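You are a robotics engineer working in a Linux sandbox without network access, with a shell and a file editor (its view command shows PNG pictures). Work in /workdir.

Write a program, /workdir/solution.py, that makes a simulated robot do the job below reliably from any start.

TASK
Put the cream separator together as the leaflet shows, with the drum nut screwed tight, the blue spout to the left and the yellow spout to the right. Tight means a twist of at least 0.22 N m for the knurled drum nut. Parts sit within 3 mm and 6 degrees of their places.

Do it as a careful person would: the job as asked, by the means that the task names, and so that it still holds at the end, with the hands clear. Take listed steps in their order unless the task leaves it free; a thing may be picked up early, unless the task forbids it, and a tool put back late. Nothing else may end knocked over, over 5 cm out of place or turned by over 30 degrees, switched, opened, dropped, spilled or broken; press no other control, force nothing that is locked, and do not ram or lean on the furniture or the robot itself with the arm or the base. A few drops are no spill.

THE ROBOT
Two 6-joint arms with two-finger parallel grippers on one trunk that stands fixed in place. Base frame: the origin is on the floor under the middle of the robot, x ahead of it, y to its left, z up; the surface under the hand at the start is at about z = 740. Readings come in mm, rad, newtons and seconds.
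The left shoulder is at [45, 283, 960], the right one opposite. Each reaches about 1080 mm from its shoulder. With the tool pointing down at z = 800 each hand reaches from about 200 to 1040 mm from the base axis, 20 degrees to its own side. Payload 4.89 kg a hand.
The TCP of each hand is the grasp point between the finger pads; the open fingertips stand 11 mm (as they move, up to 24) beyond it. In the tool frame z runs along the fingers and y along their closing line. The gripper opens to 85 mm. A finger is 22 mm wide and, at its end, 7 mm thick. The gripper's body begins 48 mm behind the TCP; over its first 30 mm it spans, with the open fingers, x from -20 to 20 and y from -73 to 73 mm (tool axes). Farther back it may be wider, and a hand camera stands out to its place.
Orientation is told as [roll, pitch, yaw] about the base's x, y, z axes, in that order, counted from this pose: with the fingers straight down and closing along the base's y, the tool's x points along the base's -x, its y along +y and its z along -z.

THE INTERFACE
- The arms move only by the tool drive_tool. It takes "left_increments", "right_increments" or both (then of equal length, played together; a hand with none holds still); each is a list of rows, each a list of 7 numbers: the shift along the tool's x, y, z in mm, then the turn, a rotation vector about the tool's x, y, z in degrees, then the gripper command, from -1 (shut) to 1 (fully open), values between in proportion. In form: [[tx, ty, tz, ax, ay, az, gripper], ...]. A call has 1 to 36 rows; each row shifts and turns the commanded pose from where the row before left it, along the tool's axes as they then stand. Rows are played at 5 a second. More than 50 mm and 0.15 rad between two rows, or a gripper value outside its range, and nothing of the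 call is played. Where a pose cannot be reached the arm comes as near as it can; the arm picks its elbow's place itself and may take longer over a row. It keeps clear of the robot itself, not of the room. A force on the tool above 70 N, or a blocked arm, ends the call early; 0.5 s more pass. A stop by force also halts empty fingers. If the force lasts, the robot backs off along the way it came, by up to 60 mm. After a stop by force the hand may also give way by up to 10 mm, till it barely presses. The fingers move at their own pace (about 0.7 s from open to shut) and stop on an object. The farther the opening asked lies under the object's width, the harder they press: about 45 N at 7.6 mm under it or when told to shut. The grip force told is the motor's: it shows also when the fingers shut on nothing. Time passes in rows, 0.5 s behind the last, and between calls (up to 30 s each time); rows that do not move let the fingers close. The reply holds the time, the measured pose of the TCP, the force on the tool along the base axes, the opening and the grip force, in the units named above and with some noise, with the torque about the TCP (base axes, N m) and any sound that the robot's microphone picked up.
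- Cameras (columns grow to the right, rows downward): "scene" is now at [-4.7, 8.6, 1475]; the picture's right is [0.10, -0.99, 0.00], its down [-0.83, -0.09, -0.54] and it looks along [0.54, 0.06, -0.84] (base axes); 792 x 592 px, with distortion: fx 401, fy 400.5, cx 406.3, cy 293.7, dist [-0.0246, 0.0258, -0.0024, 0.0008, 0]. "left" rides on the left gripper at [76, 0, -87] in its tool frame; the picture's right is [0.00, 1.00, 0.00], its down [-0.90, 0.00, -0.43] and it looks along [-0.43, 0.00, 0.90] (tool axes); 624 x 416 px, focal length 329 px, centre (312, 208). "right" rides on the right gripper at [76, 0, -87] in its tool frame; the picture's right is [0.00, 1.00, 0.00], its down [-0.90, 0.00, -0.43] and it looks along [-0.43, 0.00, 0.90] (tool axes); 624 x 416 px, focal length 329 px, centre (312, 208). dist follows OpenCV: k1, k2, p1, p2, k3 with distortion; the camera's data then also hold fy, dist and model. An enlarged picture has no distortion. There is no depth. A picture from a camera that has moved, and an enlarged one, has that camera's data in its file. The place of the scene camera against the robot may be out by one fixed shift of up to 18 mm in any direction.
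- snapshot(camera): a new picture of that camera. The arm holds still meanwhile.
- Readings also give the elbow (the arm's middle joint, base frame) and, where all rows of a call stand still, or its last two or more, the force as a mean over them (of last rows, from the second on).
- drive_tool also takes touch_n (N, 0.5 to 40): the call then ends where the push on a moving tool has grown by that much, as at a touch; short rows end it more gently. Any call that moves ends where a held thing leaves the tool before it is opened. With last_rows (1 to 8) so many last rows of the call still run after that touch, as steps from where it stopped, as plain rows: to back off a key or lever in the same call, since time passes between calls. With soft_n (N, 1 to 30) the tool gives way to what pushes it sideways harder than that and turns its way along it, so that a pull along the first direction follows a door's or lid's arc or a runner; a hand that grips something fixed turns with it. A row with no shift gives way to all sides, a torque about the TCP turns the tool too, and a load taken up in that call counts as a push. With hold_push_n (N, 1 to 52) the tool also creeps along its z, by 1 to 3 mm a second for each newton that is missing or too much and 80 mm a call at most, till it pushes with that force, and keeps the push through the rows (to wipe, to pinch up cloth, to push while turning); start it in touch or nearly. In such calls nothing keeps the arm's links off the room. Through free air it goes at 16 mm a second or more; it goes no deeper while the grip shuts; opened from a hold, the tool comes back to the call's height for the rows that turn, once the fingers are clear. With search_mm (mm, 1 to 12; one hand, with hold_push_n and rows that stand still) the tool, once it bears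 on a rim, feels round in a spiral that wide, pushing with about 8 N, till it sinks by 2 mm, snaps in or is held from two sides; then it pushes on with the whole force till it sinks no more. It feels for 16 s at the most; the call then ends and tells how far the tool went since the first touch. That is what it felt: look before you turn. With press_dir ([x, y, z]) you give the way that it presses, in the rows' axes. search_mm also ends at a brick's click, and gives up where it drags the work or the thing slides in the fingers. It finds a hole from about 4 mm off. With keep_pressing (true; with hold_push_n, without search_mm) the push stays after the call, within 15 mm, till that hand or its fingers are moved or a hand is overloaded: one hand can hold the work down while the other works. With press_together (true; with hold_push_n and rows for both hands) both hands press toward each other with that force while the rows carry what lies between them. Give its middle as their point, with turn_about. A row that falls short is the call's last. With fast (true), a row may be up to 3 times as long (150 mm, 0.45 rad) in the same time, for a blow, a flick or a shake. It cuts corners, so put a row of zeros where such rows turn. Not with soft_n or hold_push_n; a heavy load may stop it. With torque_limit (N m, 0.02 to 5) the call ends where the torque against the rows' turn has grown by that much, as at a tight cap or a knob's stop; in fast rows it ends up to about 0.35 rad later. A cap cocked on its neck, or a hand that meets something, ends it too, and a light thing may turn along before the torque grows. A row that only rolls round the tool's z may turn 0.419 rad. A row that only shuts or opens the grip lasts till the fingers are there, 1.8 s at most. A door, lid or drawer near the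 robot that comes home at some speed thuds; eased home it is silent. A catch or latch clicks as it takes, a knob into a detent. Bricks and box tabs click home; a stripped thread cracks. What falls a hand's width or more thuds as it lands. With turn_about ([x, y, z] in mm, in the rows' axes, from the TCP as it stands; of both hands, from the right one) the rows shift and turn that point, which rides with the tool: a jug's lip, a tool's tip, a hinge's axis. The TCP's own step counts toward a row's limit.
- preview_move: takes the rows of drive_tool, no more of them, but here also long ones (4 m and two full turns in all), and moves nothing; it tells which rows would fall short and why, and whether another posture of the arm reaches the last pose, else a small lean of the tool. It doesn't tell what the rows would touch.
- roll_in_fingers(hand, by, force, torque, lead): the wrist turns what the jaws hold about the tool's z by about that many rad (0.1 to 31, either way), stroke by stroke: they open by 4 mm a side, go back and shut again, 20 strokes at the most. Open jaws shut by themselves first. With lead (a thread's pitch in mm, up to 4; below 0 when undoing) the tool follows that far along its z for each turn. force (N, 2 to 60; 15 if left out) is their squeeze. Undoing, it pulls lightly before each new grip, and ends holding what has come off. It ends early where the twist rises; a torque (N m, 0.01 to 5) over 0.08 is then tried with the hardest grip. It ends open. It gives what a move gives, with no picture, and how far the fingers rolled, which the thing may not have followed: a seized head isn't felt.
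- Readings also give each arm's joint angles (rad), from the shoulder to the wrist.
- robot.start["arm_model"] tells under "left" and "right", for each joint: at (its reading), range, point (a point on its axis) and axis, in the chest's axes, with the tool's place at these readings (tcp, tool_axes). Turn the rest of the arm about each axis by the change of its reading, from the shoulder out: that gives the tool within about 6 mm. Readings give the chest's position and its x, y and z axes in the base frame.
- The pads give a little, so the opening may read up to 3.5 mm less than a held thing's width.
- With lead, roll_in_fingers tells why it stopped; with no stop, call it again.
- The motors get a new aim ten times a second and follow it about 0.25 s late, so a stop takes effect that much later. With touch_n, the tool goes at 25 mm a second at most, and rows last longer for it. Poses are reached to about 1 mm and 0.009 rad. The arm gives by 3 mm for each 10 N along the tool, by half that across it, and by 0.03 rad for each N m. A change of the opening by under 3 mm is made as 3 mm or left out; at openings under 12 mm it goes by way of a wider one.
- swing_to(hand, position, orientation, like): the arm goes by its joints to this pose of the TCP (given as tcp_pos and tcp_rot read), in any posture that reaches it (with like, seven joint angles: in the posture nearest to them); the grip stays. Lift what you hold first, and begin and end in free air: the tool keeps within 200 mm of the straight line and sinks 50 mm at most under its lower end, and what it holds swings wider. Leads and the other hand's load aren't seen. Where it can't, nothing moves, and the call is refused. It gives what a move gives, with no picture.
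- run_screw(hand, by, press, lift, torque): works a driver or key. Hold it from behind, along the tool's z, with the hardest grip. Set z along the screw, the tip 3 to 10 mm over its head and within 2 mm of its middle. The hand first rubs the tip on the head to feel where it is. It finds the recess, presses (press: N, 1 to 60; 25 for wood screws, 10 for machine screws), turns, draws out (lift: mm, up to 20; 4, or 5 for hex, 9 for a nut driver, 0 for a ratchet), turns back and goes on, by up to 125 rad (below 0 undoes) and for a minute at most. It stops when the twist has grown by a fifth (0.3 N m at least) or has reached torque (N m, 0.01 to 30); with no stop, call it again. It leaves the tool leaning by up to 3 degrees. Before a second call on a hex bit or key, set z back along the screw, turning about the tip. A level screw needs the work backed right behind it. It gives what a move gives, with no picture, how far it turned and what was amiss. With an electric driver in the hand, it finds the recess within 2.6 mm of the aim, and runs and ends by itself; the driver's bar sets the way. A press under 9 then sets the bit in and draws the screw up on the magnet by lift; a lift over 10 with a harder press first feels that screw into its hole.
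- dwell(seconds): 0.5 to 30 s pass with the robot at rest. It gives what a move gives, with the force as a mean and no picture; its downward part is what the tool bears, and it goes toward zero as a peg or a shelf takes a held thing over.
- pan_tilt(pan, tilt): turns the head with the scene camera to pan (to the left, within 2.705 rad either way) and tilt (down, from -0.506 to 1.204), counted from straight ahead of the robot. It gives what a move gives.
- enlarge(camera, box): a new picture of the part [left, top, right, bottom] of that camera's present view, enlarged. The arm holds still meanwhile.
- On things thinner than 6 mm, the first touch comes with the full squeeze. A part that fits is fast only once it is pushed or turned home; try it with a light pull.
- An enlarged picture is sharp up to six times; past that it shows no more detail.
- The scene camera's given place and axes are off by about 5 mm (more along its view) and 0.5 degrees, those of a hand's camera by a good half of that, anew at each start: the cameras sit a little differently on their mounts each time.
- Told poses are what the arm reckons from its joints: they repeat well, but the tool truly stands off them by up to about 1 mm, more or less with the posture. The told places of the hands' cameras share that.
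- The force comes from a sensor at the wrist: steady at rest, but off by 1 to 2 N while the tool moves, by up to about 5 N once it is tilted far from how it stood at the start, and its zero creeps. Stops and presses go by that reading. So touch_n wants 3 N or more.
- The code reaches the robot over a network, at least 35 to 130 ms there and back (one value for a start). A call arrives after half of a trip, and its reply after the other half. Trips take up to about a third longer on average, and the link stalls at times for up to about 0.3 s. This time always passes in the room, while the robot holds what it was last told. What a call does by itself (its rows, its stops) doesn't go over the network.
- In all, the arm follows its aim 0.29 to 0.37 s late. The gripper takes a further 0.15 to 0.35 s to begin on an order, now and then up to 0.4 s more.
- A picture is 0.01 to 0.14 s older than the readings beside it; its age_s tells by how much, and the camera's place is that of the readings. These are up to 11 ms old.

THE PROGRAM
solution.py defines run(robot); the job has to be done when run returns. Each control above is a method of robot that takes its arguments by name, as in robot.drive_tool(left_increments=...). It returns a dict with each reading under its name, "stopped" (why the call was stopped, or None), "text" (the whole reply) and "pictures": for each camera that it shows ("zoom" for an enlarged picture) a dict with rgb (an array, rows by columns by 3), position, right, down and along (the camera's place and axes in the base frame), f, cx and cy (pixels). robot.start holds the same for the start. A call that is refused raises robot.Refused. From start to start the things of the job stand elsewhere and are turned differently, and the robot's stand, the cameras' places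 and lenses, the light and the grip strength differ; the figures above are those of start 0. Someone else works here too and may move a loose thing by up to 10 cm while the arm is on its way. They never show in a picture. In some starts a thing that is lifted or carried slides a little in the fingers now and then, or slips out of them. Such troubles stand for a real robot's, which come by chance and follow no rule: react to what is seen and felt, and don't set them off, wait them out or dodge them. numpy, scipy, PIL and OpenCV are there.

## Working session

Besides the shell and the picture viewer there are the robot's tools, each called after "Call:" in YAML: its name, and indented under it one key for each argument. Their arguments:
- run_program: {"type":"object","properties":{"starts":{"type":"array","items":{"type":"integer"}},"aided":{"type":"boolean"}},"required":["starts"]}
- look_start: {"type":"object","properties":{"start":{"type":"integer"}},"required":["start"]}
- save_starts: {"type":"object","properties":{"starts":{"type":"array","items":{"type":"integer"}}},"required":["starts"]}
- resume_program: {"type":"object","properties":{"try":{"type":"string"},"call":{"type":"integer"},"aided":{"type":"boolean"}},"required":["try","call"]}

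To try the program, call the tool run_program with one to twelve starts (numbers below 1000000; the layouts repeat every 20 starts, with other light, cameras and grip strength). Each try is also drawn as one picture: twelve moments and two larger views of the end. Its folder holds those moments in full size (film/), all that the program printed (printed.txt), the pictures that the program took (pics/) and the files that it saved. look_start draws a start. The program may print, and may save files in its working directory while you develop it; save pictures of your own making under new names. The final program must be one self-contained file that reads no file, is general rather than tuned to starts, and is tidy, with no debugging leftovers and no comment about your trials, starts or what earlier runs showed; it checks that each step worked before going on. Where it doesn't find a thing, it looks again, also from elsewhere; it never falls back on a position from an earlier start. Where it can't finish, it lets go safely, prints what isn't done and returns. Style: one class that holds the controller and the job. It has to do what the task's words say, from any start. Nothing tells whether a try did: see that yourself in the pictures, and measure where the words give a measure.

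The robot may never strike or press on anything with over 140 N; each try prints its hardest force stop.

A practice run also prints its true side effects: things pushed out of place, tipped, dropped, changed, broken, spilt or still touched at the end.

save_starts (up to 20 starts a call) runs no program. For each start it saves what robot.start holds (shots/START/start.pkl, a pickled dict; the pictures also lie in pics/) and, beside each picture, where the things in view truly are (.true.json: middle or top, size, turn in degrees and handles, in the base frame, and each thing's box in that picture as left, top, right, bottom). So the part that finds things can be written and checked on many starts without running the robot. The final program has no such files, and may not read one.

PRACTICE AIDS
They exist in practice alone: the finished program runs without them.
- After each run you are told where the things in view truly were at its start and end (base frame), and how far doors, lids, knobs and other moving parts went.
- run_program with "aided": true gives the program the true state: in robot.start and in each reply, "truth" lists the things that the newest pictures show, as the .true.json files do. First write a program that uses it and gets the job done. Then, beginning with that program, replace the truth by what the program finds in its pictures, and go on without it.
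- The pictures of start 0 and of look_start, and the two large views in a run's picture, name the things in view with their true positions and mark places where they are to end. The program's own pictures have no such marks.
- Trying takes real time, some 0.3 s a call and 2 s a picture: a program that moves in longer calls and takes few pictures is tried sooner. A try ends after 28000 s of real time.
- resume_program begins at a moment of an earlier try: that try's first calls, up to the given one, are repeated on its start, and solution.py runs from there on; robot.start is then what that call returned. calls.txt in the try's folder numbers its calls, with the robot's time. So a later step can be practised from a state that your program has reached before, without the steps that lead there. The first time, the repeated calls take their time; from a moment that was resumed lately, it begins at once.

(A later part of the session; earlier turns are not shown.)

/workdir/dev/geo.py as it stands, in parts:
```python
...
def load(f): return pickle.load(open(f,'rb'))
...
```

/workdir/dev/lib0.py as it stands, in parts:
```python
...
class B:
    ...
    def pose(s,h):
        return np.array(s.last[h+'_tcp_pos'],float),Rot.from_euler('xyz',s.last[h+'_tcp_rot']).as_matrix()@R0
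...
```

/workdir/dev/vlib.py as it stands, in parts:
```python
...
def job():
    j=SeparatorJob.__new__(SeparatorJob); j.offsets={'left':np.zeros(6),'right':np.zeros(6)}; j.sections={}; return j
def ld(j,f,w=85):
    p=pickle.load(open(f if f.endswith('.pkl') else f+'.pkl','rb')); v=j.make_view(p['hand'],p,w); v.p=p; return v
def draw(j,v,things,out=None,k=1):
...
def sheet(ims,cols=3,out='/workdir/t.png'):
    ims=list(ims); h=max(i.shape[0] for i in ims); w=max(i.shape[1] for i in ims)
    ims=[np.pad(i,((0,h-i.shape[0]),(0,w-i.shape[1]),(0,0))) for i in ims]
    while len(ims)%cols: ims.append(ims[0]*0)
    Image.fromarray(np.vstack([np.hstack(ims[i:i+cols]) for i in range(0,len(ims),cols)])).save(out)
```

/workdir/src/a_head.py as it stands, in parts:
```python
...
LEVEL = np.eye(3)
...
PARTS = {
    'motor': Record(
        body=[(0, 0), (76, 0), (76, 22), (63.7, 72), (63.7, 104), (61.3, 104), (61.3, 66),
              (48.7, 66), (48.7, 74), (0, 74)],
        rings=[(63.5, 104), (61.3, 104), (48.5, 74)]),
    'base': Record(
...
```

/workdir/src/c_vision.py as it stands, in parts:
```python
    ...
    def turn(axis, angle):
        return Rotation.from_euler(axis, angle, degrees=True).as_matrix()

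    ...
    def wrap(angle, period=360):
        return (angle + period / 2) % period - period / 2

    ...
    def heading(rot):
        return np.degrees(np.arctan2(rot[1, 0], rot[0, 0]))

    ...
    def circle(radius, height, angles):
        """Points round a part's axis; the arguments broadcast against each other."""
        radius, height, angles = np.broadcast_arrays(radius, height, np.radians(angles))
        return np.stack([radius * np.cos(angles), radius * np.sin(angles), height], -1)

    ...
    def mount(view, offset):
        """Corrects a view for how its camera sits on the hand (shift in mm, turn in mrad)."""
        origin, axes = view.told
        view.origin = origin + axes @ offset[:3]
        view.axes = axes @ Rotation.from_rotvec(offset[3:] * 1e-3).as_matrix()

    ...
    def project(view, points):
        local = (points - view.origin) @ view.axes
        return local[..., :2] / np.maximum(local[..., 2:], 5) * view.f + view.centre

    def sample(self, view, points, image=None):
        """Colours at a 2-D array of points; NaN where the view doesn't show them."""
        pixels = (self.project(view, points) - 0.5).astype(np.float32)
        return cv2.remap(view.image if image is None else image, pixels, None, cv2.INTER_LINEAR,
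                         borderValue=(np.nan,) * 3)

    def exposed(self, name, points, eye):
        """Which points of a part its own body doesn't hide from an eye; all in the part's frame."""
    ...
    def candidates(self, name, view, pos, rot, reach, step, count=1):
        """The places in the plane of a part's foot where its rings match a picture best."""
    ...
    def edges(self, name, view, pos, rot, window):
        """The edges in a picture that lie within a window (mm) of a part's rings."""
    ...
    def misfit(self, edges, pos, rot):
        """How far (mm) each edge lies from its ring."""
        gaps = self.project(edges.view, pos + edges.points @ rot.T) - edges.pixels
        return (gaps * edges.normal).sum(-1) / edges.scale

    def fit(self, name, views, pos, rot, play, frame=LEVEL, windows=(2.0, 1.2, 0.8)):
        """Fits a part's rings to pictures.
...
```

```bash
cd /workdir/dev; cat > t7.py <<'E'
from vlib import *
NM={'separator motor':'motor','drum base':'base','rubber seal':'seal','cone disc':'disc','parting disc':'parting disc','drum hood':'hood','skim milk spout':'blue spout','cream spout':'yellow spout','float chamber':'chamber','float':'float','milk bowl':'bowl','milk stopper':'stopper','knurled drum nut':'nut'}
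def truth(V):
    out=[]
    for v in V:
        for t in v.p['truth']:
            if t['name'] in NM:
                c=np.array(t['centre'][:2],float)
                if 'spout' in t['name']: a=np.radians(t['yaw']); c-=29*np.array([np.cos(a),np.sin(a)])
                if not any(np.linalg.norm(c-o[1])<5 for o in out): out.append((NM[t['name']],c,t['yaw']))
    return out
PROBE={'motor':(30,74),'base':(40,8),'seal':(35.7,6),'disc':(22,10),'parting disc':(23,11),'hood':(28,65),'nut':(15,13),'blue spout':(36,54),'yellow spout':(36,30),'chamber':(46,19),'float':(14,14),'bowl':(55,21),'stopper':(5,100)}
def tint(j,n,v,p):
    P=j.circle(*PROBE[n],np.arange(0,360,10.))[None]; c=j.sample(v,p+P)[0][j.exposed(n,P+[0,0,1],v.origin-p)[0]]
    c=c[np.isfinite(c[:,0])]
    if len(c)<5: return np.zeros(3)
    return np.log((np.median(c,0)+5)/(v.cloth+5))
if __name__=='__main__':
  cal=pickle.load(open('cal1.pkl','rb'))
  import sys
  for s in map(int,sys.argv[1:]):
    j=job(); j.offsets={h:cal[s,h][:6] for h in('left','right')}
    V=[ld(j,f'/workdir/runs/012_start{s}/sv_{h}{i}') for h in('left','right') for i in range(4)]
    for v in V: v.cloth=np.nanmedian(v.image.reshape(-1,3),0)
    print(s,[v.cloth for v in V]); T=truth(V); t0=time.time()
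    for n in PARTS:
        z=740+{'seal':16,'stopper':6}.get(n,0); good=[];bad=[]
        for v in V:
            for sc,p in j.candidates(n,v,np.array([v.origin[0]+30,v.origin[1],z]),LEVEL,300,1.5,8):
                d=[(np.linalg.norm(p[:2]-c),m) for m,c,_ in T]; 
                if any(a<6 and m==n for a,m in d): good.append((sc,tint(j,n,v,p)))
                else: bad.append((sc,min(d)[1],min(d)[0],tint(j,n,v,p)))
        bad.sort(key=lambda b:-b[0])
        print(n,'| good',np.array(sorted([g[0] for g in good]))[::-1], np.mean([g[1] for g in good],0) if good else '', np.std([g[1] for g in good],0) if good else '','\n      bad',[(round(float(b[0]),2),b[1],int(b[2]),np.round(b[3],1).tolist()) for b in bad[:3]])
    print(time.time()-t0)
    sheet([v.p['rgb'] for v in V],4,'/workdir/t.png')
E
python3 t7.py 107 108 2>&1 | sed 's/0000000[0-9]*//g; s/9999999[0-9]*//g'
```

```text
107 [array([120., 114.,  93.], dtype=float32), array([111., 106.,  84.], dtype=float32), array([105., 106.,  85.], dtype=float32), array([122., 120.,  99.], dtype=float32), array([98., 92., 74.], dtype=float32), array([114., 111.,  94.], dtype=float32), array([103., 108.,  92.], dtype=float32), array([110., 108.,  88.], dtype=float32)]
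motor | good [0.9  0.89 0.62 0.56] [-0.49 -0.57 -0.43] [0.13 0.13 0.14] 
      bad [(0.59, 'bowl', 39, [0.4, 0.2, 0.30000001192092896]), (0.57, 'bowl', 43, [0.8999999761581421, 0.800000011920929, 1.0]), (0.48, 'motor', 52, [0.2, -0.0, -0.1])]
base | good [0.76 0.75] [0.8  0.82 1.01] [0.01 0.04 0.05] 
      bad [(0.5, 'disc', 21, [0.0, 0.0, 0.0]), (0.5, 'hood', 97, [0.1, 0.2, 0.2]), (0.5, 'disc', 7, [-0.1, -0.0, -0.0])]
seal | good [0.85 0.8 ] [ 0.49 -0.24 -0.32] [0.04 0.07 0.11] 
      bad [(0.71, 'yellow spout', 5, [0.30000001192092896, 0.0, -0.8999999761581421]), (0.52, 'blue spout', 24, [-0.800000011920929, -0.5, 0.0]), (0.49, 'hood', 22, [-0.4, -0.4, -0.4])]
disc | good [0.95 0.94 0.93 0.93 0.91 0.9  0.9  0.9  0.89 0.88 0.88 0.88 0.87 0.86 0.86 0.86 0.85 0.83 0.74 0.46] [-0.4  -0.33 -0.33] [0.05 0.09 0.11] 
      bad [(0.69, 'parting disc', 3, [-1.0, -0.4, -0.6000000238418579]), (0.68, 'parting disc', 3, [-1.100000023841858, -0.5, -0.800000011920929]), (0.64, 'base', 95, [0.0, 0.1, 0.1])]
parting disc | good [0.79 0.73] [-1.09 -0.47 -0.7 ] [0.06 0.09 0.12] 
      bad [(0.83, 'disc', 1, [-0.4, -0.4, -0.4]), (0.83, 'disc', 0, [-0.5, -0.4, -0.4]), (0.82, 'disc', 1, [-0.4, -0.2, -0.2])]
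hood | good [0.69 0.64 0.53] [-0.17 -0.16 -0.13] [0.08 0.06 0.07] 
      bad [(0.48, 'yellow spout', 5, [0.5, 0.2, -0.8999999761581421]), (0.47, 'disc', 12, [-0.1, -0.1, -0.0]), (0.46, 'base', 55, [0.1, 0.2, 0.30000001192092896])]
nut | good []   
      bad [(0.97, 'base', 94, [0.800000011920929, 0.800000011920929, 0.800000011920929]), (0.97, 'disc', 3, [0.5, 0.5, 0.699999988079071]), (0.94, 'disc', 5, [0.699999988079071, 0.6000000238418579, 0.800000011920929])]
blue spout | good [0.91 0.89] [-1.09 -0.63 -0.09] [0.04 0.06 0.08] 
      bad [(0.83, 'yellow spout', 2, [0.30000001192092896, 0.0, -1.100000023841858]), (0.8, 'yellow spout', 18, [0.30000001192092896, 0.0, -1.100000023841858]), (0.62, 'chamber', 0, [0.699999988079071, 0.6000000238418579, 0.699999988079071])]
yellow spout | good [0.93 0.9 ] [ 0.34  0.05 -1.14] [0.03 0.03 0.06] 
      bad [(0.79, 'blue spout', 7, [-1.0, -0.5, 0.0]), (0.78, 'chamber', 0, [0.699999988079071, 0.6000000238418579, 0.699999988079071]), (0.77, 'blue spout', 7, [-1.2000000476837158, -0.699999988079071, -0.2])]
chamber | good [0.89 0.88 0.86 0.8 ] [0.69 0.6  0.71] [0.04 0.06 0.07] 
      bad [(0.85, 'yellow spout', 4, [0.30000001192092896, 0.1, -0.4]), (0.83, 'blue spout', 5, [-0.8999999761581421, -0.6000000238418579, -0.1]), (0.74, 'blue spout', 5, [-1.0, -0.699999988079071, -0.2])]
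float | good [0.82 0.82 0.79 0.73 0.72 0.63] [ 0.7   0.13 -0.38] [0.05 0.09 0.28] 
      bad [(0.72, 'hood', 8, [0.2, 0.2, 0.30000001192092896]), (0.61, 'base', 93, [0.800000011920929, 0.800000011920929, 0.800000011920929]), (0.6, 'base', 92, [0.800000011920929, 0.699999988079071, 0.30000001192092896])]
bowl | good [0.85 0.79] [0.38 0.27 0.41] [0.06 0.07 0.07] 
      bad [(0.64, 'disc', 5, [-0.30000001192092896, -0.4, -0.4]), (0.62, 'disc', 2, [0.0, 0.1, 0.1]), (0.61, 'disc', 2, [-0.1, -0.0, -0.0])]
stopper | good []   
      bad [(0.72, 'disc', 2, [-1.2000000476837158, -1.100000023841858, -1.100000023841858]), (0.64, 'hood', 1, [-1.100000023841858, -1.0, -0.8999999761581421]), (0.6, 'seal', 86, [-0.1, -0.1, 0.0])]
12.90934705734253
108 [array([133., 130., 109.], dtype=float32), array([123., 128., 109.], dtype=float32), array([129., 141., 122.], dtype=float32), array([133., 141., 123.], dtype=float32), array([143., 133., 107.], dtype=float32), array([143., 145., 124.], dtype=float32), array([135., 146., 124.], dtype=float32), array([155., 153., 124.], dtype=float32)]
motor | good [0.88 0.87 0.84 0.7 ] [-0.6  -0.69 -0.54] [0.23 0.22 0.23] 
      bad [(0.53, 'yellow spout', 72, [0.1, -0.2, -1.2000000476837158]), (0.49, 'motor', 60, [0.6000000238418579, 0.5, 0.5]), (0.49, 'blue spout', 16, [-1.2000000476837158, -0.699999988079071, -0.1])]
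base | good [0.73 0.68] [0.52 0.56 0.77] [0.04 0.07 0.07] 
      bad [(0.5, 'seal', 88, [0.5, 0.30000001192092896, 0.2]), (0.48, 'seal', 133, [0.1, 0.2, 0.2]), (0.47, 'disc', 52, [-0.4, -0.30000001192092896, -0.2])]
seal | good [0.84 0.83] [ 0.45 -0.23 -0.3 ] [0.02 0.06 0.1 ] 
      bad [(0.7, 'yellow spout', 4, [0.2, 0.0, -1.100000023841858]), (0.52, 'blue spout', 10, [-0.8999999761581421, -0.4, 0.1]), (0.48, 'bowl', 2, [0.4, 0.30000001192092896, 0.4])]
disc | good [0.96 0.95 0.94 0.94 0.94 0.93 0.92 0.92 0.9  0.9  0.9  0.9  0.88 0.87 0.85 0.85 0.56] [-0.43 -0.35 -0.35] [0.1  0.11 0.12] 
      bad [(0.89, 'parting disc', 0, [-0.699999988079071, -0.30000001192092896, -0.5]), (0.81, 'parting disc', 3, [-0.800000011920929, -0.30000001192092896, -0.5]), (0.8, 'parting disc', 2, [-0.8999999761581421, -0.2, -0.30000001192092896])]
parting disc | good [0.94 0.89 0.88] [-0.82 -0.27 -0.44] [0.06 0.06 0.08] 
      bad [(0.81, 'disc', 1, [-0.5, -0.4, -0.4]), (0.81, 'disc', 3, [-0.4, -0.30000001192092896, -0.4]), (0.8, 'disc', 1, [-0.4, -0.30000001192092896, -0.30000001192092896])]
hood | good [0.74 0.69 0.62 0.6 ] [-0.14 -0.12 -0.1 ] [0.12 0.1  0.12] 
      bad [(0.46, 'seal', 74, [-0.0, 0.0, 0.0]), (0.46, 'yellow spout', 4, [0.4, 0.1, -1.0]), (0.45, 'disc', 13, [-0.0, -0.0, 0.0])]
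nut | good []   
      bad [(0.94, 'seal', 122, [0.5, 0.5, 0.699999988079071]), (0.87, 'disc', 1, [0.5, 0.4, 0.5]), (0.84, 'disc', 3, [0.30000001192092896, 0.2, 0.30000001192092896])]
blue spout | good [0.91 0.91] [-1.1  -0.6  -0.05] [0.08 0.11 0.13] 
      bad [(0.84, 'yellow spout', 8, [0.2, -0.0, -1.100000023841858]), (0.62, 'chamber', 9, [0.6000000238418579, 0.5, 0.6000000238418579]), (0.59, 'chamber', 7, [0.6000000238418579, 0.5, 0.6000000238418579])]
yellow spout | good [0.93] [ 0.24  0.02 -1.17] [0. 0. 0.] 
      bad [(0.86, 'blue spout', 2, [-1.0, -0.5, 0.1]), (0.8, 'blue spout', 10, [-1.2000000476837158, -0.699999988079071, -0.2]), (0.57, 'chamber', 16, [0.6000000238418579, 0.5, 0.699999988079071])]
chamber | good [0.86 0.85 0.77 0.46] [0.59 0.54 0.69] [0.06 0.03 0.01] 
      bad [(0.86, 'blue spout', 2, [-0.8999999761581421, -0.5, 0.0]), (0.71, 'blue spout', 6, [-1.100000023841858, -0.699999988079071, -0.30000001192092896]), (0.71, 'yellow spout', 3, [0.2, 0.1, -0.800000011920929])]
float | good [0.89 0.79 0.74 0.74] [ 0.6   0.05 -0.47] [0.04 0.1  0.18] 
      bad [(0.69, 'hood', 21, [-0.30000001192092896, -0.30000001192092896, -0.2]), (0.64, 'hood', 52, [-0.30000001192092896, -0.6000000238418579, -0.699999988079071]), (0.61, 'seal', 121, [0.5, 0.2, -0.4])]
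bowl | good [0.8 0.8] [0.33 0.21 0.43] [0.01 0.01 0.01] 
      bad [(0.62, 'disc', 4, [-0.30000001192092896, -0.2, -0.2]), (0.61, 'disc', 4, [-0.30000001192092896, -0.2, -0.2]), (0.57, 'seal', 136, [0.2, 0.30000001192092896, 0.4])]
stopper | good []   
      bad [(0.65, 'disc', 6, [-1.0, -1.0, -1.0]), (0.63, 'seal', 86, [-0.1, -0.1, -0.0]), (0.59, 'disc', 5, [-0.699999988079071, -0.6000000238418579, -0.6000000238418579])]
13.38867974281311
```

View /workdir/t.png

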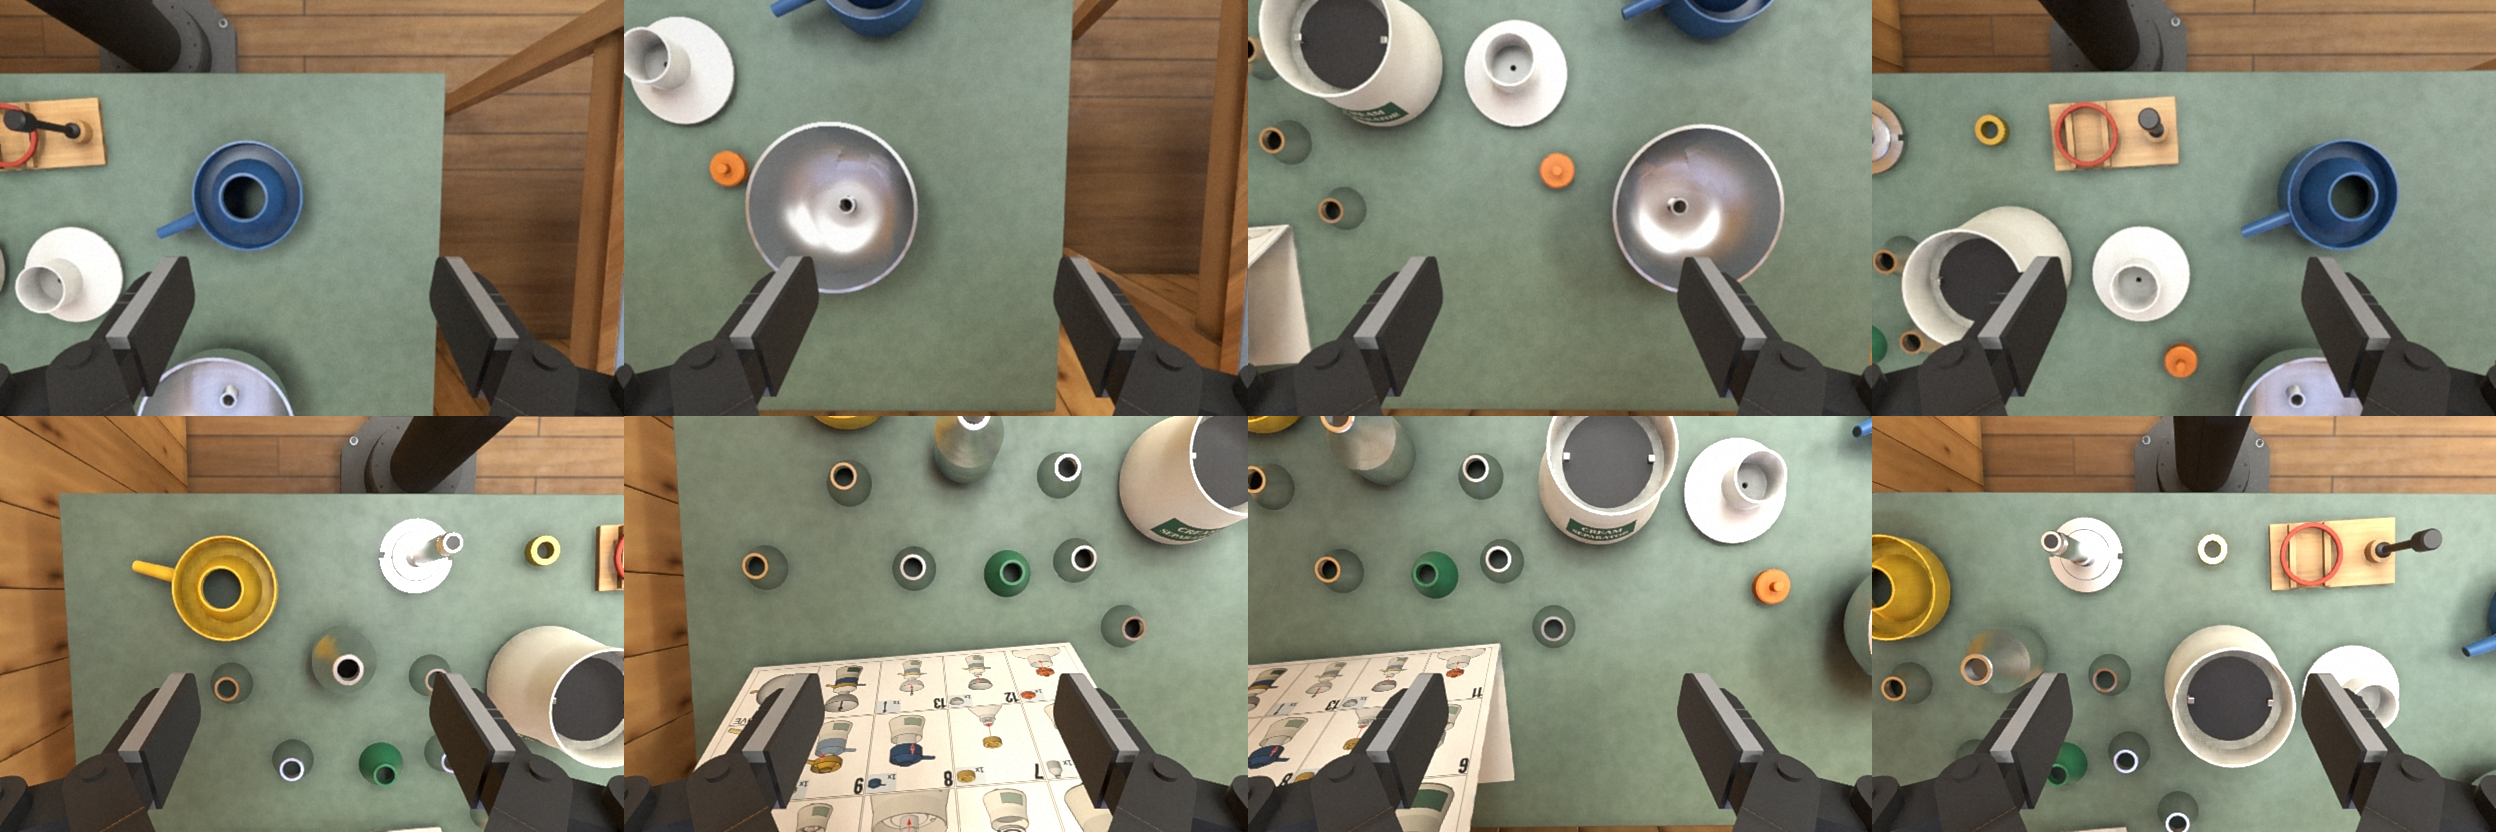

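```bash
cd /workdir/dev; python3 - <<'E'
import json,glob,numpy as np
for s in range(20):
    L={}
    T=json.load(open(f'/workdir/shots/{s}/pics/000_scene.true.json'))['things']
    m=[t for t in T if t['name']=='separator motor'][0]; M=np.array(m['centre'][:2])
    o=[]
    for n in ('float chamber','float','milk bowl','rubber seal','drum hood','drum base'):
        t=[t for t in T if t['name']==n]
        o.append(n[-7:]+str((np.array(t[0]['centre'][:2])-M).astype(int).tolist()) if t else '-')
    d=sorted([(np.array(t['centre'][:2])-M).astype(int).tolist() for t in T if t['name']=='cone disc'],key=np.linalg.norm)[0]
    b=[t for t in T if t['name']=='skim milk spout']
    print(s,M.astype(int),int(m['yaw']),*o,'disc',d,'blue',(b[0]['centre'][:2],b[0]['yaw']) if b else '')
E
cat e4.py | sed -n 1,60p
```

```text
0 [470 100] -90 chamber[114, 166] float[-43, 323] lk bowl[126, 406] er seal[-197, 76] um hood[-27, -422] um base[-175, -192] disc [141, -6] blue ([310.0, 429.0], 93.0)
1 [470 100] -90 chamber[29, 193] float[-81, 120] lk bowl[255, 229] er seal[-196, 65] um hood[-32, -456] um base[-152, -171] disc [133, -50] blue ([418.0, 470.0], 93.0)
2 [557  90] 177 chamber[-19, 216] float[-160, 66] lk bowl[-37, 438] er seal[-256, 35] um hood[-136, -508] um base[-217, -174] disc [4, -142] blue ([329.0, 410.0], 94.0)
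3 [504 102] -179 chamber[74, 184] float[-54, 180] lk bowl[10, 423] er seal[-209, 81] um hood[-112, -557] um base[-166, -161] disc [85, -130] blue ([309.0, 440.0], 96.0)
4 [565 153] -91 chamber[38, 216] float[-72, 133] lk bowl[77, 440] er seal[-177, 55] um hood[-9, -463] um base[-175, -169] disc [139, -83] blue ([407.0, 511.0], 89.0)
5 [520 150] -90 chamber[13, 221] float[171, 64] lk bowl[105, 418] er seal[-188, 70] um hood[87, -499] um base[-152, -188] disc [-49, -145] blue ([373.0, 514.0], 82.0)
6 [470 100] -90 chamber[75, 200] float[-68, 178] lk bowl[62, 433] er seal[-192, 61] um hood[-81, -564] um base[-115, -153] disc [158, -4] blue ([301.0, 458.0], 89.0)
7 [455  76] -100 chamber[223, 130] float[62, 165] lk bowl[125, 464] er seal[-158, -5] um hood[-39, -155] um base[-171, -223] disc [147, -55] blue ([316.0, 403.0], 92.0)
8 [509  -9] 88 chamber[13, 171] float[134, 223] lk bowl[178, 377] er seal[-168, 108] um hood[-38, -273] um base[-168, -178] disc [-10, -152] blue ([426.0, 377.0], -67.0)
9 [459 159] -92 chamber[90, 179] float[149, -22] lk bowl[145, 380] er seal[-163, 61] um hood[1, -531] um base[-166, -213] disc [-21, -142] blue ([354.0, 482.0], 115.0)
10 [565  43] -175 chamber[162, 190] float[-22, 160] lk bowl[126, 436] er seal[-179, 96] um hood[113, -435] um base[-111, -179] disc [142, -1] blue ([458.0, 426.0], 86.0)
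11 [452 115] 175 chamber[37, 176] float[-86, 200] lk bowl[178, 411] er seal[-159, 17] um hood[-7, -382] um base[-116, -169] disc [34, -138] blue ([409.0, 531.0], 105.0)
12 [566 143] -93 chamber[19, 182] float[-86, 129] lk bowl[103, 387] er seal[-187, 75] um hood[-2, -416] um base[-96, -185] disc [69, -151] blue ([465.0, 523.0], 78.0)
13 [453 145] -92 chamber[30, 176] float[168, 233] lk bowl[97, 467] er seal[-148, 78] um hood[-18, -503] um base[-169, -175] disc [23, -131] blue ([309.0, 450.0], 93.0)
14 [567  42] -89 chamber[32, 197] float[189, 179] lk bowl[113, 416] er seal[-145, 50] um hood[-10, -462] um base[-109, -159] disc [0, -137] blue ([414.0, 391.0], 93.0)
15 [470 100] -90 chamber[99, 188] float[-66, 130] lk bowl[71, 412] er seal[-179, 69] um hood[-21, -420] um base[-166, -173] disc [8, -148] blue ([291.0, 451.0], -100.0)
16 [556  89] -77 chamber[29, 186] float[142, 146] lk bowl[183, 450] er seal[-172, 64] um hood[94, -498] um base[-174, -60] disc [156, 51] blue ([410.0, 351.0], -4.0)
17 [525 153] -91 chamber[103, 170] float[-44, 152] lk bowl[118, 373] er seal[-182, 3] um hood[-33, -433] um base[-99, -190] disc [32, -147] blue ([421.0, 424.0], 175.0)
18 [546 147] -91 chamber[39, 178] float[-59, 128] lk bowl[215, 343] er seal[-154, 81] um hood[-4, -427] um base[-112, -177] disc [54, -146] blue ([421.0, 518.0], -101.0)
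19 [470 150] -90 chamber[32, 210] float[186, 178] lk bowl[79, 413] er seal[-191, 9] um hood[-5, -396] um base[-170, -184] disc [-12, -167] blue ([308.0, 526.0], -77.0)
def run(robot):
    b=B(robot); h='right'
    b.call('dwell',seconds=.5); b.g[h]=-1
    def P(tag,r):
        print(tag,r['clock'],r[h+'_tcp_pos'],r[h+'_tcp_rot'],'F',r[h+'_wrist_force'],r[h+'_moment'],'w',r[h+'_width'],r[h+'_finger_force'],(r['stopped'] or ''),{k:v for k,v in r.items() if not k.startswith(('left_','right_','chest','head','text','truth','pictures','clock','stopped'))})
        print('   ',[l for l in r['text'].split('\n') if not l.startswith(('left_','right_','chest','head','clock'))])
    def S(n,*a):
        p=b.shot(h,n,*a); print(n,[(x['name'],x['centre'],x['size'],x['yaw'],x['tilt']) for x in p['truth'] if x['name'] in watch])
    watch=['knurled drum nut','drum hood','separator motor','drum base']
    for i in range(4):
        r=b.call('roll_in_fingers',hand=h,by=9.,force=15,torque=.35,lead=2.); P('roll',r); S(f'n{i}')
    b.move(h,[470.5,100.3,1000],ori(0),g=1,settle=1); S('ndone',[470,100,925],30)
```

```bash
cd /workdir/dev; cat > t8.py <<'E'
from vlib import *
j=job(); j.offsets=pickle.load(open('cal0.pkl','rb'))
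D='/workdir/runs/003_start0/'
ims=[]
for n,fs,xy,yaw in [('blue spout',['Lblue0','Lblue1'],(310,399),93),('yellow spout',['Ryel0','Ryel1'],(301,-242),-87)]:
    for f in fs:
        v=ld(j,D+f); p=j.fit(n,[v],j.candidates(n,v,np.array([*xy,740.]),LEVEL,15,.6)[0][1],LEVEL,(3,3,0,0,0,0)).pos
        print(n,v.origin-p)
# side look at the tubes from the 'done' pictures of the whole stack
for n,f,z,yaw in [('blue spout','010_start0/blue_done',838,90),('chamber','010_start0/cham_done',908.5,90)]:
    v=ld(j,'/workdir/runs/'+f); print(f,v.origin,[(t['name'],t['centre'],t['yaw'],t['foot_top_z']) for t in v.p['truth'] if 'spout' in t['name']])
    for zz,a in ((838,90),(884,-90)):
      for h in (15,25,35):
        P=np.stack(np.broadcast_arrays(470+np.arange(-20,20,.25)[:,None],100+np.sign(a)*np.arange(55,130,.25)[None],zz+h),-1)
        im=np.nan_to_num(j.sample(v,P)).astype(np.uint8); im[80]=(255,0,255); im[::20,::20]=255
        if n=='chamber': ims.append(im)
sheet(ims,3)
E
python3 t8.py
```

```text
blue spout [-26.75  28.02 317.35]
blue spout [ -2.39 281.69 214.83]
yellow spout [-25.07 -33.12 290.49]
yellow spout [ -16.63 -233.92  214.68]
010_start0/blue_done [ 473.46  175.28 1139.76] [('skim milk spout', [471.0, 129.0, 876.0], 90.0, [837.0, 915.0]), ('cream spout', [299.0, -271.0, 763.0], -87.0, [740.0, 786.0])]
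010_start0/cham_done [ 395.68   99.15 1149.65] [('skim milk spout', [471.0, 129.0, 875.0], 90.0, [838.0, 912.0]), ('cream spout', [470.0, 71.0, 907.0], -90.0, [884.0, 930.0])]
```

View /workdir/t.png

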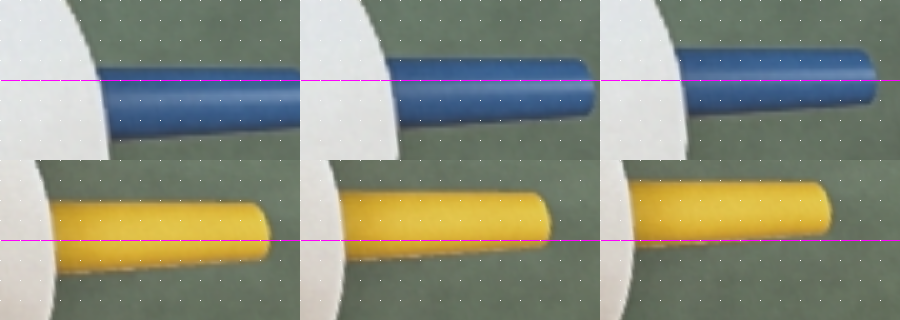

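```bash
cd /workdir/src; cat > a_head.py <<'E'
"""Assembles a cream separator with two arms, guided by the hand cameras and by touch.

Every part is a body of revolution. Its pose is the middle of its foot (pos) and a rotation (rot)
whose z is the part's axis and whose x points along its tube, notches or lugs. Lengths are in mm,
angles in degrees.
"""
from types import SimpleNamespace as Record

import cv2
import numpy as np
from scipy.ndimage import gaussian_filter, gaussian_filter1d, label, maximum_filter
from scipy.optimize import least_squares
from scipy.spatial.transform import Rotation

TABLE = 740.0
UP = np.array([0.0, 0.0, 1.0])
LEVEL = np.eye(3)
TOOL_DOWN = np.diag([-1.0, 1.0, -1.0])
CAMERA_PLACE = np.array([76.0, 0.0, -87.0])
CAMERA_AXES = np.array([[0, 1, 0], [-0.9026, 0, -0.4305], [-0.4305, 0, 0.9026]]).T
SIDE = {'left': 1, 'right': -1}

# Colours against the table's, as logarithms (brightness, red over green, blue over green),
# and how far each may stray.
COLOURS = {
    'white': ((0.6, 0.07, 0.12), (0.22, 0.12, 0.15)),
    'dark': ((-0.8, 0.05, 0.12), (0.35, 0.15, 0.2)),
    'steel': ((0.1, 0.08, 0.05), (0.6, 0.16, 0.25)),
    'blue': ((-0.55, -0.45, 0.55), (0.4, 0.2, 0.2)),
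    'yellow': ((-0.2, 0.3, -1.1), (0.45, 0.15, 0.4)),
    'brass': ((0.2, 0.25, -0.6), (0.5, 0.2, 0.5)),
    'orange': ((0.1, 0.65, -0.5), (0.4, 0.2, 0.3)),
    'red': ((0.0, 0.8, -0.05), (0.4, 0.2, 0.2)),
    'green': ((-0.6, -0.6, -0.2), (0.4, 0.17, 0.17)),
}

# body: the outline of the half section as (radius, height). rings: its edges that a picture shows.
# tints: rings of known colour. bar: (radius, height, half width) along the tube, lugs or notches.
# rests: the heights over the table at which it may lie. The most distinct parts come first.
PARTS = {
    'motor': Record(
        body=[(0, 0), (77, 0), (77, 22), (63.7, 72), (63.7, 104), (61.3, 104), (61.3, 66),
              (48.7, 66), (48.7, 74), (0, 74)],
        rings=[(63.5, 104), (61.3, 104), (48.5, 74)], tints=[(30, 74, 'dark')],
        bar=[(43, 80, 3.3), (44.5, 80, 3.3), (46, 80, 3.3)], rests=[0]),
    'bowl': Record(
        body=[(0, 0), (25, 0), (25, 7), (65, 22), (85, 50), (91, 82), (87.5, 82), (82, 50),
              (63, 25), (25, 10), (10.7, 10), (10.7, 26.5), (8.6, 26.5), (8.6, 3), (0, 3)],
        rings=[(91.1, 82), (87.6, 82), (10.8, 26.5), (8.5, 26.5)], tints=[(63, 25, 'steel')],
        bar=[], rests=[0]),
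    'blue spout': Record(
        body=[(0, 0), (61, 0), (63.7, 6), (63.7, 52), (61.4, 52), (61.4, 30), (45, 35),
              (26.7, 74), (24.1, 74), (24.1, 5), (0, 5)],
        rings=[(63.5, 52), (61.4, 52), (26.8, 74), (24.2, 74)], tints=[(36, 54, 'blue')],
        bar=[(85, 35.5, 8.6), (100, 33, 7.9), (113, 31, 7.3)], rests=[0]),
    'yellow spout': Record(
        body=[(0, 0), (61, 0), (63.7, 6), (63.7, 32), (61.4, 32), (61.4, 10), (45, 15),
              (26.7, 46), (24.1, 46), (24.1, 5), (0, 5)],
        rings=[(63.5, 32), (61.4, 32), (26.8, 46), (24.2, 46)], tints=[(36, 31, 'yellow')],
        bar=[(85, 16.5, 8.6), (100, 14, 7.9), (113, 12, 7.3)], rests=[0]),
    'chamber': Record(
        body=[(0, 0), (61, 0), (64, 6), (64, 8), (28.5, 30), (28.5, 62), (26.7, 62), (26.7, 33),
              (0, 33)],
        rings=[(63.9, 7.5), (28.7, 62), (26.6, 62)], tints=[(46, 19.5, 'white')],
        bar=[], rests=[0]),
    'base': Record(
        body=[(0, 0), (47, 0), (47, 8), (32, 8), (32, 11), (14, 11), (12, 30), (12, 116),
              (9.3, 119), (0, 119)],
        rings=[(46.8, 8), (31.9, 11), (9.3, 119), (6.9, 119)], tints=[(40, 8, 'steel')],
        bar=[(43, 8, 4.2), (44.3, 8, 4.2), (45.6, 8, 4.2)], rests=[0]),
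    'hood': Record(
        body=[(37, 0), (38.7, 0), (38.7, 51), (17, 80), (17, 91), (15.8, 92), (12.3, 92),
              (12.3, 80), (37, 50)],
        rings=[(15.9, 92), (12.3, 92), (38.6, 51), (38.7, 0.5)], tints=[(28, 66, 'steel')],
        bar=[], rests=[0]),
    'seal': Record(
        body=[(33, 0), (38.5, 0), (38.5, 6), (33, 6)],
        rings=[(38.4, 5), (32.8, 5), (38.6, 1), (33, 1)], tints=[(35.7, 6, 'red')],
        bar=[], rests=[16, 0]),
    'float': Record(
        body=[(0, 0), (20, 0), (22, 2), (22, 12.4), (19.8, 14), (6.5, 14), (6.5, 23), (5.6, 24),
              (0, 24)],
        rings=[(21.8, 12), (21.8, 2), (19.8, 14), (5.5, 24)], tints=[(15, 14, 'orange')],
        bar=[], rests=[0]),
    'parting disc': Record(
        body=[(30, 0), (31, 0), (15.4, 21), (15.4, 30), (12.3, 30), (12.3, 21)],
        rings=[(15.4, 30), (12.3, 30), (30.8, 0.3)], tints=[(23, 11, 'green')],
        bar=[], rests=[0]),
    'disc': Record(
        body=[(28, 0), (29.3, 0), (15.4, 19), (15.4, 27), (12.3, 27), (12.3, 19)],
        rings=[(15.4, 27), (12.3, 27), (28.9, 0.3)], tints=[(22, 10.5, 'steel')],
        bar=[], rests=[0]),
    'nut': Record(
        body=[(11.4, 0), (18.5, 0), (18.5, 13), (11.4, 13)],
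        rings=[(18, 13), (11.4, 13), (18.5, 0.5), (11.4, 0)], tints=[(15, 13, 'brass')],
        bar=[], rests=[0]),
    'stopper': Record(
        body=[(0, 0), (6.3, 0), (7.6, 2.5), (7.6, 17), (11, 17), (11, 20), (5.5, 24), (5.5, 80),
              (11, 82), (11, 98), (9.3, 100), (0, 100)],
        rings=[(10.9, 97.5), (10.9, 82.5), (10.8, 19.5), (7.6, 3)],
        tints=[(6, 100, 'dark'), (8, 22.5, 'dark')], bar=[], rests=[6]),
}
ORDER = ['base', 'seal'] + ['disc'] * 6 + ['parting disc', 'hood', 'nut', 'blue spout',
                                           'yellow spout', 'chamber', 'float', 'bowl', 'stopper']


class SeparatorJob:
E
cat > d_scene.py <<'E'

    def tint_match(self, colours, hand, colour):
        """0 to 1: how much pixels look like a named colour."""
        ratio = np.log((colours + 5) / (self.cloth[hand] + 5))
        look = np.stack([ratio.mean(-1), ratio[..., 0] - ratio[..., 1],
                         ratio[..., 2] - ratio[..., 1]], -1)
        usual, spread = COLOURS[colour]
        return 1 / (1 + ((((look - usual) / spread) ** 2).sum(-1) / 6) ** 2)

    def likeness(self, name, view, pos, rot=LEVEL):
        """0 to 1: how well the colours in a picture go with a part at this pose."""
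        shares = []
        for radius, height, colour in PARTS[name].tints:
            points = self.circle(radius, height, np.arange(0, 360, 10.0))
            colours = self.sample(view, (pos + points @ rot.T)[None])[0]
            shown = np.isfinite(colours[:, 0]) & self.exposed(name, points, (view.origin - pos) @ rot)
            if shown.sum() > 4:
                shares.append(np.median(self.tint_match(colours[shown], view.hand, colour)))
        return np.mean(shares) if shares else 0.0

    def aligned(self, thing, view):
        """A part's rotation with its x along the tube, lugs or notches that a picture shows."""
        angles = np.arange(0, 360, 0.5)
        contrast = []
        for radius, height, half in PARTS[thing.name].bar:
            across = np.degrees(half * np.linspace(-1.9, 1.9, 20) / radius)
            points = self.circle(radius, height, angles[:, None] + across)
            colours = self.sample(view, thing.pos + points @ thing.rot.T)
            one = colours[:, 5:8].mean(1) - colours[:, 2:5].mean(1)
            other = colours[:, 12:15].mean(1) - colours[:, 15:18].mean(1)
            bar = np.sqrt(np.maximum((one * other).sum(-1), 0))
            if 'spout' in thing.name:
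                bar *= self.tint_match(colours[:, 6:14].mean(1), view.hand, thing.name.split()[0])
            eye = (view.origin - thing.pos) @ thing.rot
            contrast.append(np.nan_to_num(bar) * self.exposed(thing.name, points[:, 10] + UP, eye))
        contrast = gaussian_filter1d(np.mean(contrast, 0), 1.5, mode='wrap')
        ends = [0] if 'spout' in thing.name else [0, 360]
        joint = sum(np.sqrt(np.roll(maximum_filter(contrast, 7, mode='wrap'), end)) for end in ends)
        near = gaussian_filter1d(joint, 3, mode='wrap').argmax() + np.arange(-12, 13)
        peaks = [contrast[(near + end) % 720] for end in ends]
        if min(peak.max() for peak in peaks) < 6:
            return None
        peaks = [np.maximum(peak - 0.5 * peak.max(), 0) for peak in peaks]
        return thing.rot @ self.turn('z', np.mean([peak @ near / peak.sum() / 2 for peak in peaks]))

    def label_side(self, motor, views):
        """The motor's rotation with its y pointing away from the green label."""
        greens = []
        for middle in (-90, 90):
            points = self.circle(np.array([[75.5], [73], [70.5]]), np.array([[28], [38], [48]]),
                                 middle + np.arange(-20, 21, 2.0))
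            shares = []
            for view in views:
                eye = (view.origin - motor.pos) @ motor.rot
                colours = self.sample(view, motor.pos + points @ motor.rot.T)
                shown = np.isfinite(colours[..., 0]) & self.exposed('motor', points, eye)
                shares += list(self.tint_match(colours[shown], view.hand, 'green'))
            greens.append(np.mean(shares) if len(shares) > 20 else 0.15)
        return motor.rot if greens[0] > greens[1] else motor.rot @ self.turn('z', 180)

    @staticmethod
    def size(name):
        """A part's radius and height."""
        return np.max(PARTS[name].body, 0)

    def conflicts(self, name, pos, view, others):
        """Whether a part seen at pos would stand in another one or be hidden by it."""
        radius, height = self.size(name)
        top = pos + height * UP
        for other in others:
            other_radius, other_height = self.size(other.name)
            if np.linalg.norm((other.pos - pos)[:2]) < 0.7 * (radius + other_radius):
                return True
            rise = max(other.pos[2] + other_height - top[2], 0) / (view.origin[2] - top[2])
            sight = top + (view.origin - top) * np.linspace(0, rise, 20)[:, None]
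            if np.linalg.norm((sight - other.pos)[:, :2], axis=1).min() < other_radius:
                return True
        return False

    def identify(self, views, names, known):
        """Finds the named parts on the table in survey pictures, away from the known things."""
        found = []
        for name in (name for name in PARTS if name in names):
            options = []
            for view in views:
                below = np.array([view.origin[0] + 30, view.origin[1], TABLE + PARTS[name].rests[0]])
                for score, pos in self.candidates(name, view, below, LEVEL, 310, 1.5, 16):
                    options.append((score * self.likeness(name, view, pos), pos, view))
            ranked = []
            for score, pos, view in options:
                second = [s for s, p, v in options if v is not view and np.linalg.norm(p - pos) < 7]
                ranked.append((score + 0.25 * min(max(second, default=0), score), pos, view))
            for score, pos, view in sorted(ranked, key=lambda option: -option[0]):
                if score < 0.5 or sum(t.name == name for t in found) == names.count(name):
                    break
                if not self.conflicts(name, pos, view, known + found):
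                    thing = Record(name=name, pos=pos, rot=LEVEL, match=score)
                    if 'spout' in name:
                        turned = [self.aligned(thing, v) for v in [view] + views]
                        thing.rot = next((rot for rot in turned if rot is not None), LEVEL)
                    found.append(thing)
        return found

    def trace_leaflet(self, views, things):
        """The leaflet, which leans back from its foot, as upright cylinders."""
        xs, ys = np.arange(560, 1000, 5.0), np.arange(-650, 750, 5.0)
        plane = np.stack(np.broadcast_arrays(xs[:, None], ys[None], TABLE), -1)
        white, seen = np.ones(plane.shape[:2], bool), np.zeros(plane.shape[:2], bool)
        for view in views:
            colours = self.sample(view, plane)
            shown = np.isfinite(colours[..., 0])
            paper = np.uint8(self.tint_match(np.nan_to_num(colours), view.hand, 'white') > 0.3)
            white &= ~shown | (cv2.morphologyEx(paper, cv2.MORPH_CLOSE, np.ones((9, 9))) > 0)
            seen |= shown
        for thing in things:
            reach = self.size(thing.name)[0] + 15
            seen &= np.linalg.norm(plane[..., :2] - thing.pos[:2], axis=-1) > reach
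        patches, count = label(white & seen)
        if count == 0:
            return []
        sheet = patches == 1 + np.bincount(patches.ravel())[1:].argmax()
        return [(xs[sheet[:, j].argmax()] + back + 12, ys[j], 16, TABLE,
                 TABLE + min(3.5 * (back + 25), 270))
                for j in np.nonzero(sheet.any(0))[0][::4] for back in (0, 20, 40, 60, 85)]

    def calibrate(self, views, pos):
        """Finds how a hand's camera sits, and the motor's place, from several views of the motor."""
        places = [self.candidates('motor', view, pos, LEVEL, 25, 0.8)[0][1] for view in views]
        state = np.r_[np.zeros(6), pos]

        def residuals(state):
            for view in views:
                self.mount(view, state[:6])
            gaps = [self.misfit(e, state[6:], LEVEL) * e.weight for e in found]
            return np.concatenate(gaps + [state[:6] * 0.1, [(state[8] - TABLE) * 0.3]])

        for softness in (1.0, 0.3, 0.2):
            places = [self.fit('motor', [view], place, LEVEL, (3, 3, 3, 0, 0, 0)).pos
                      for view, place in zip(views, places)]
            found = [self.edges('motor', v, place, LEVEL, 1.0) for v, place in zip(views, places)]
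            state = least_squares(residuals, state, loss='soft_l1', f_scale=softness).x
            places = [state[6:]] * len(views)
        return state[:6], state[6:], np.median(abs(residuals(state)))

    def table_colour(self, views):
        xs, ys = np.arange(290, 660, 5.0), np.arange(-450, 620, 5.0)
        plane = np.stack(np.broadcast_arrays(xs[:, None], ys[None], TABLE), -1)
        return np.nanmedian([self.sample(view, plane) for view in views], (0, 1, 2))
E
cd ../dev; cat > t9.py <<'E'
from t7 import *
import sys
ims=[]
for s in map(int,sys.argv[1:]):
    j=job(); D=f'/workdir/runs/012_start{s}/'; t0=time.time()
    V=[ld(j,D+f'sv_{h}{i}') for h in('left','right') for i in range(4)]; T=truth(V)
    j.cloth={h:j.table_colour([v for v in V if v.hand==h]) for h in SIDE}
    m=j.identify(V,['motor'],[])[0]; print(s,j.cloth,m.pos,[t for t in T if t[0]=='motor'],time.time()-t0)
    C=[]
    for h in SIDE:
        c=[ld(j,D+f'cal_{h}{i}') for i in (2,1,0,5)]; j.offsets[h],pos,r=j.calibrate(c,m.pos); print(h,j.offsets[h],pos,round(r,2))
        m.pos=pos; m.rot=LEVEL; a=[j.aligned(m,ld(j,D+f'cal_{h}{i}')) for i in range(7)]; print('  lugs',[None if x is None else round(float(j.wrap(j.heading(x),180)),1) for x in a]); C+=c
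    for v in V: j.mount(v,j.offsets[v.hand])
    m.rot=a[0]; print('label',j.heading(j.label_side(m,V+C)))
    F=j.identify(V,ORDER,[m]); print(time.time()-t0)
    for f in F:
        e=min([(np.linalg.norm(f.pos[:2]-c),n,y) for n,c,y in T]); print((f.name,round(float(f.match),2),round(float(e[0]),1))+((f.pos[:2].round().tolist(),) if e[1]!=f.name or e[0]>5 else ())+((round(j.heading(f.rot)),e[2]) if 'spout' in f.name else ()),end=' ')
    print(len(F))
    L=np.array(j.trace_leaflet(V,F+[m])); print(L[::5,:2].T)
    for v in (V[2],V[6],V[5]):
        im=draw(j,v,F+[m])
        for x,y,r,b,t in L:
            u=j.project(v,np.array([x,y,t])); cv2.circle(im,(int(u[0]),int(u[1])),2,(255,0,0),-1)
        ims.append(im)
sheet(ims,3)
E
python3 t9.py 102 107 108
```

```text
102 {'left': array([110.11, 123.58, 108.91], dtype=float32), 'right': array([109.94, 118.11,  97.06], dtype=float32)} [557.9  88.8 740. ] [('motor', array([557.,  90.]), 177.0)] 1.1270523071289062
left [ 1.88 -4.16  0.59 -7.66 -0.39  2.51] [555.4   89.63 738.38] 0.09
  lugs [-3.4, -3.1, -3.5, -3.3, -3.4, -3.5, -3.3]
right [-0.48  0.14  4.77  5.74 -1.25  3.33] [557.7   91.45 740.87] 0.08
  lugs [-3.2, -3.1, -3.4, -3.3, -3.2, -3.2, -3.1]
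label 176.81371606809518
15.106175661087036
('bowl', 1.06, 1.8) ('blue spout', 1.14, 1.0, 94, 94.0) ('yellow spout', 1.1, 2.4, -89, -88.0) ('chamber', 1.1, 1.9) ('base', 0.84, 0.4) ('hood', 0.59, 0.9) ('seal', 1.04, 1.7) ('float', 1.1, 0.8) ('parting disc', 0.99, 1.0) ('disc', 1.14, 1.7) ('disc', 1.13, 1.5) ('disc', 1.13, 2.5) ('disc', 1.12, 1.0) ('disc', 1.12, 2.1) ('disc', 1.11, 3.1) ('nut', 1.07, 77.5, [401.0, 79.0]) 16
[[ 887.  807.  732.  697.  697.  697.  697.  697.  697.  632.  612.  607.  592.  697.  702.  702.  702.  702.  702.  702.  707.  707.  707.  707.  762.  837.]
 [-430. -410. -390. -370. -350. -330. -310. -290. -270. -250. -230. -210. -190. -170. -150. -130. -110.  -90.  -70.  -50.  -30.  -10.   10.   30.   50.   70.]]
107 {'left': array([118.87, 121.55, 100.73], dtype=float32), 'right': array([101.47, 105.64,  88.76], dtype=float32)} [453.3  74.2 740. ] [('motor', array([455.,  76.]), -100.0)] 1.1463828086853027
left [ 2.06 -2.19  4.93 -0.63 -5.01  1.74] [454.48  76.95 738.67] 0.12
  lugs [79.6, 79.2, 79.2, 79.6, 79.5, 79.4, 79.5]
right [ 4.31 -1.68  1.78 -5.94 -8.74 13.03] [453.38  77.23 739.4 ] 0.13
  lugs [79.3, 79.0, 79.1, 79.3, 79.3, 79.3, 79.3]
label -100.66299253486461
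15.234318017959595
('bowl', 1.03, 1.3) ('blue spout', 1.13, 1.8, 92, 92.0) ('yellow spout', 1.13, 1.9, -89, -89.0) ('chamber', 1.1, 2.4) ('base', 0.87, 2.6) ('hood', 0.83, 2.4) ('seal', 1.04, 2.3) ('float', 1.02, 1.3) ('parting disc', 0.8, 4.2) ('disc', 1.13, 2.0) ('disc', 1.13, 3.0) ('disc', 1.11, 1.5) ('disc', 1.11, 2.0) ('disc', 1.11, 1.2) ('disc', 1.1, 1.4) ('nut', 1.0, 94.2, [304.0, -55.0]) 16
[[ 747.  712.  682.  682.  687.  687.  687.  687.  687.  687.  682.  687.  692.  692.  587.  602.  602.  692.  692.  692.  692.  697.  697.  822.]
 [-505. -485. -465. -445. -425. -405. -385. -365. -345. -325. -305. -285. -265. -245. -225. -205. -185. -165. -145. -125. -105.  -85.  -65.  -45.]]
108 {'left': array([134.16, 148.58, 132.15], dtype=float32), 'right': array([146.23, 156.03, 134.66], dtype=float32)} [508.9  -8.  740. ] [('motor', array([509.,  -9.]), 88.0)] 1.079759120941162
left [-0.21  1.5   6.19 -3.76  0.23 -2.64] [509.06  -8.37 739.09] 0.1
  lugs [88.4, 88.2, 88.3, 88.4, 88.4, 88.3, 88.4]
right [-1.7   1.73  3.73  1.82  3.24 -1.93] [509.78  -7.96 738.41] 0.11
  lugs [88.3, 88.3, 88.2, 88.3, 88.3, 88.2, 88.4]
label 88.34457369300418
14.135109186172485
('bowl', 1.0, 0.5) ('blue spout', 1.14, 1.0, -67, -67.0) ('yellow spout', 0.92, 1.9, -104, -104.0) ('chamber', 1.05, 1.4) ('base', 0.91, 2.7) ('hood', 0.86, 1.4) ('seal', 1.05, 0.8) ('float', 1.06, 2.0) ('parting disc', 1.07, 2.3) ('disc', 1.14, 2.3) ('disc', 1.11, 2.1) ('disc', 1.1, 1.5) ('disc', 1.1, 1.9) ('disc', 1.08, 3.1) ('disc', 0.84, 1.8) ('nut', 0.99, 121.9, [335.0, -23.0]) ('stopper', 0.55, 86.9, [335.0, 186.0]) 17
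[[ 842.  812.  782.  767.  762.  762.  762.  757.  757.  757.  752.  752.  752.  747.  747.  747.  742.  742.  742.  737.  737.  737.  732.  732.  842.]
 [-610. -590. -570. -550. -530. -510. -490. -470. -450. -430. -410. -390. -370. -350. -330. -310. -290. -270. -250. -230. -210. -190. -170. -150. -130.]]
```

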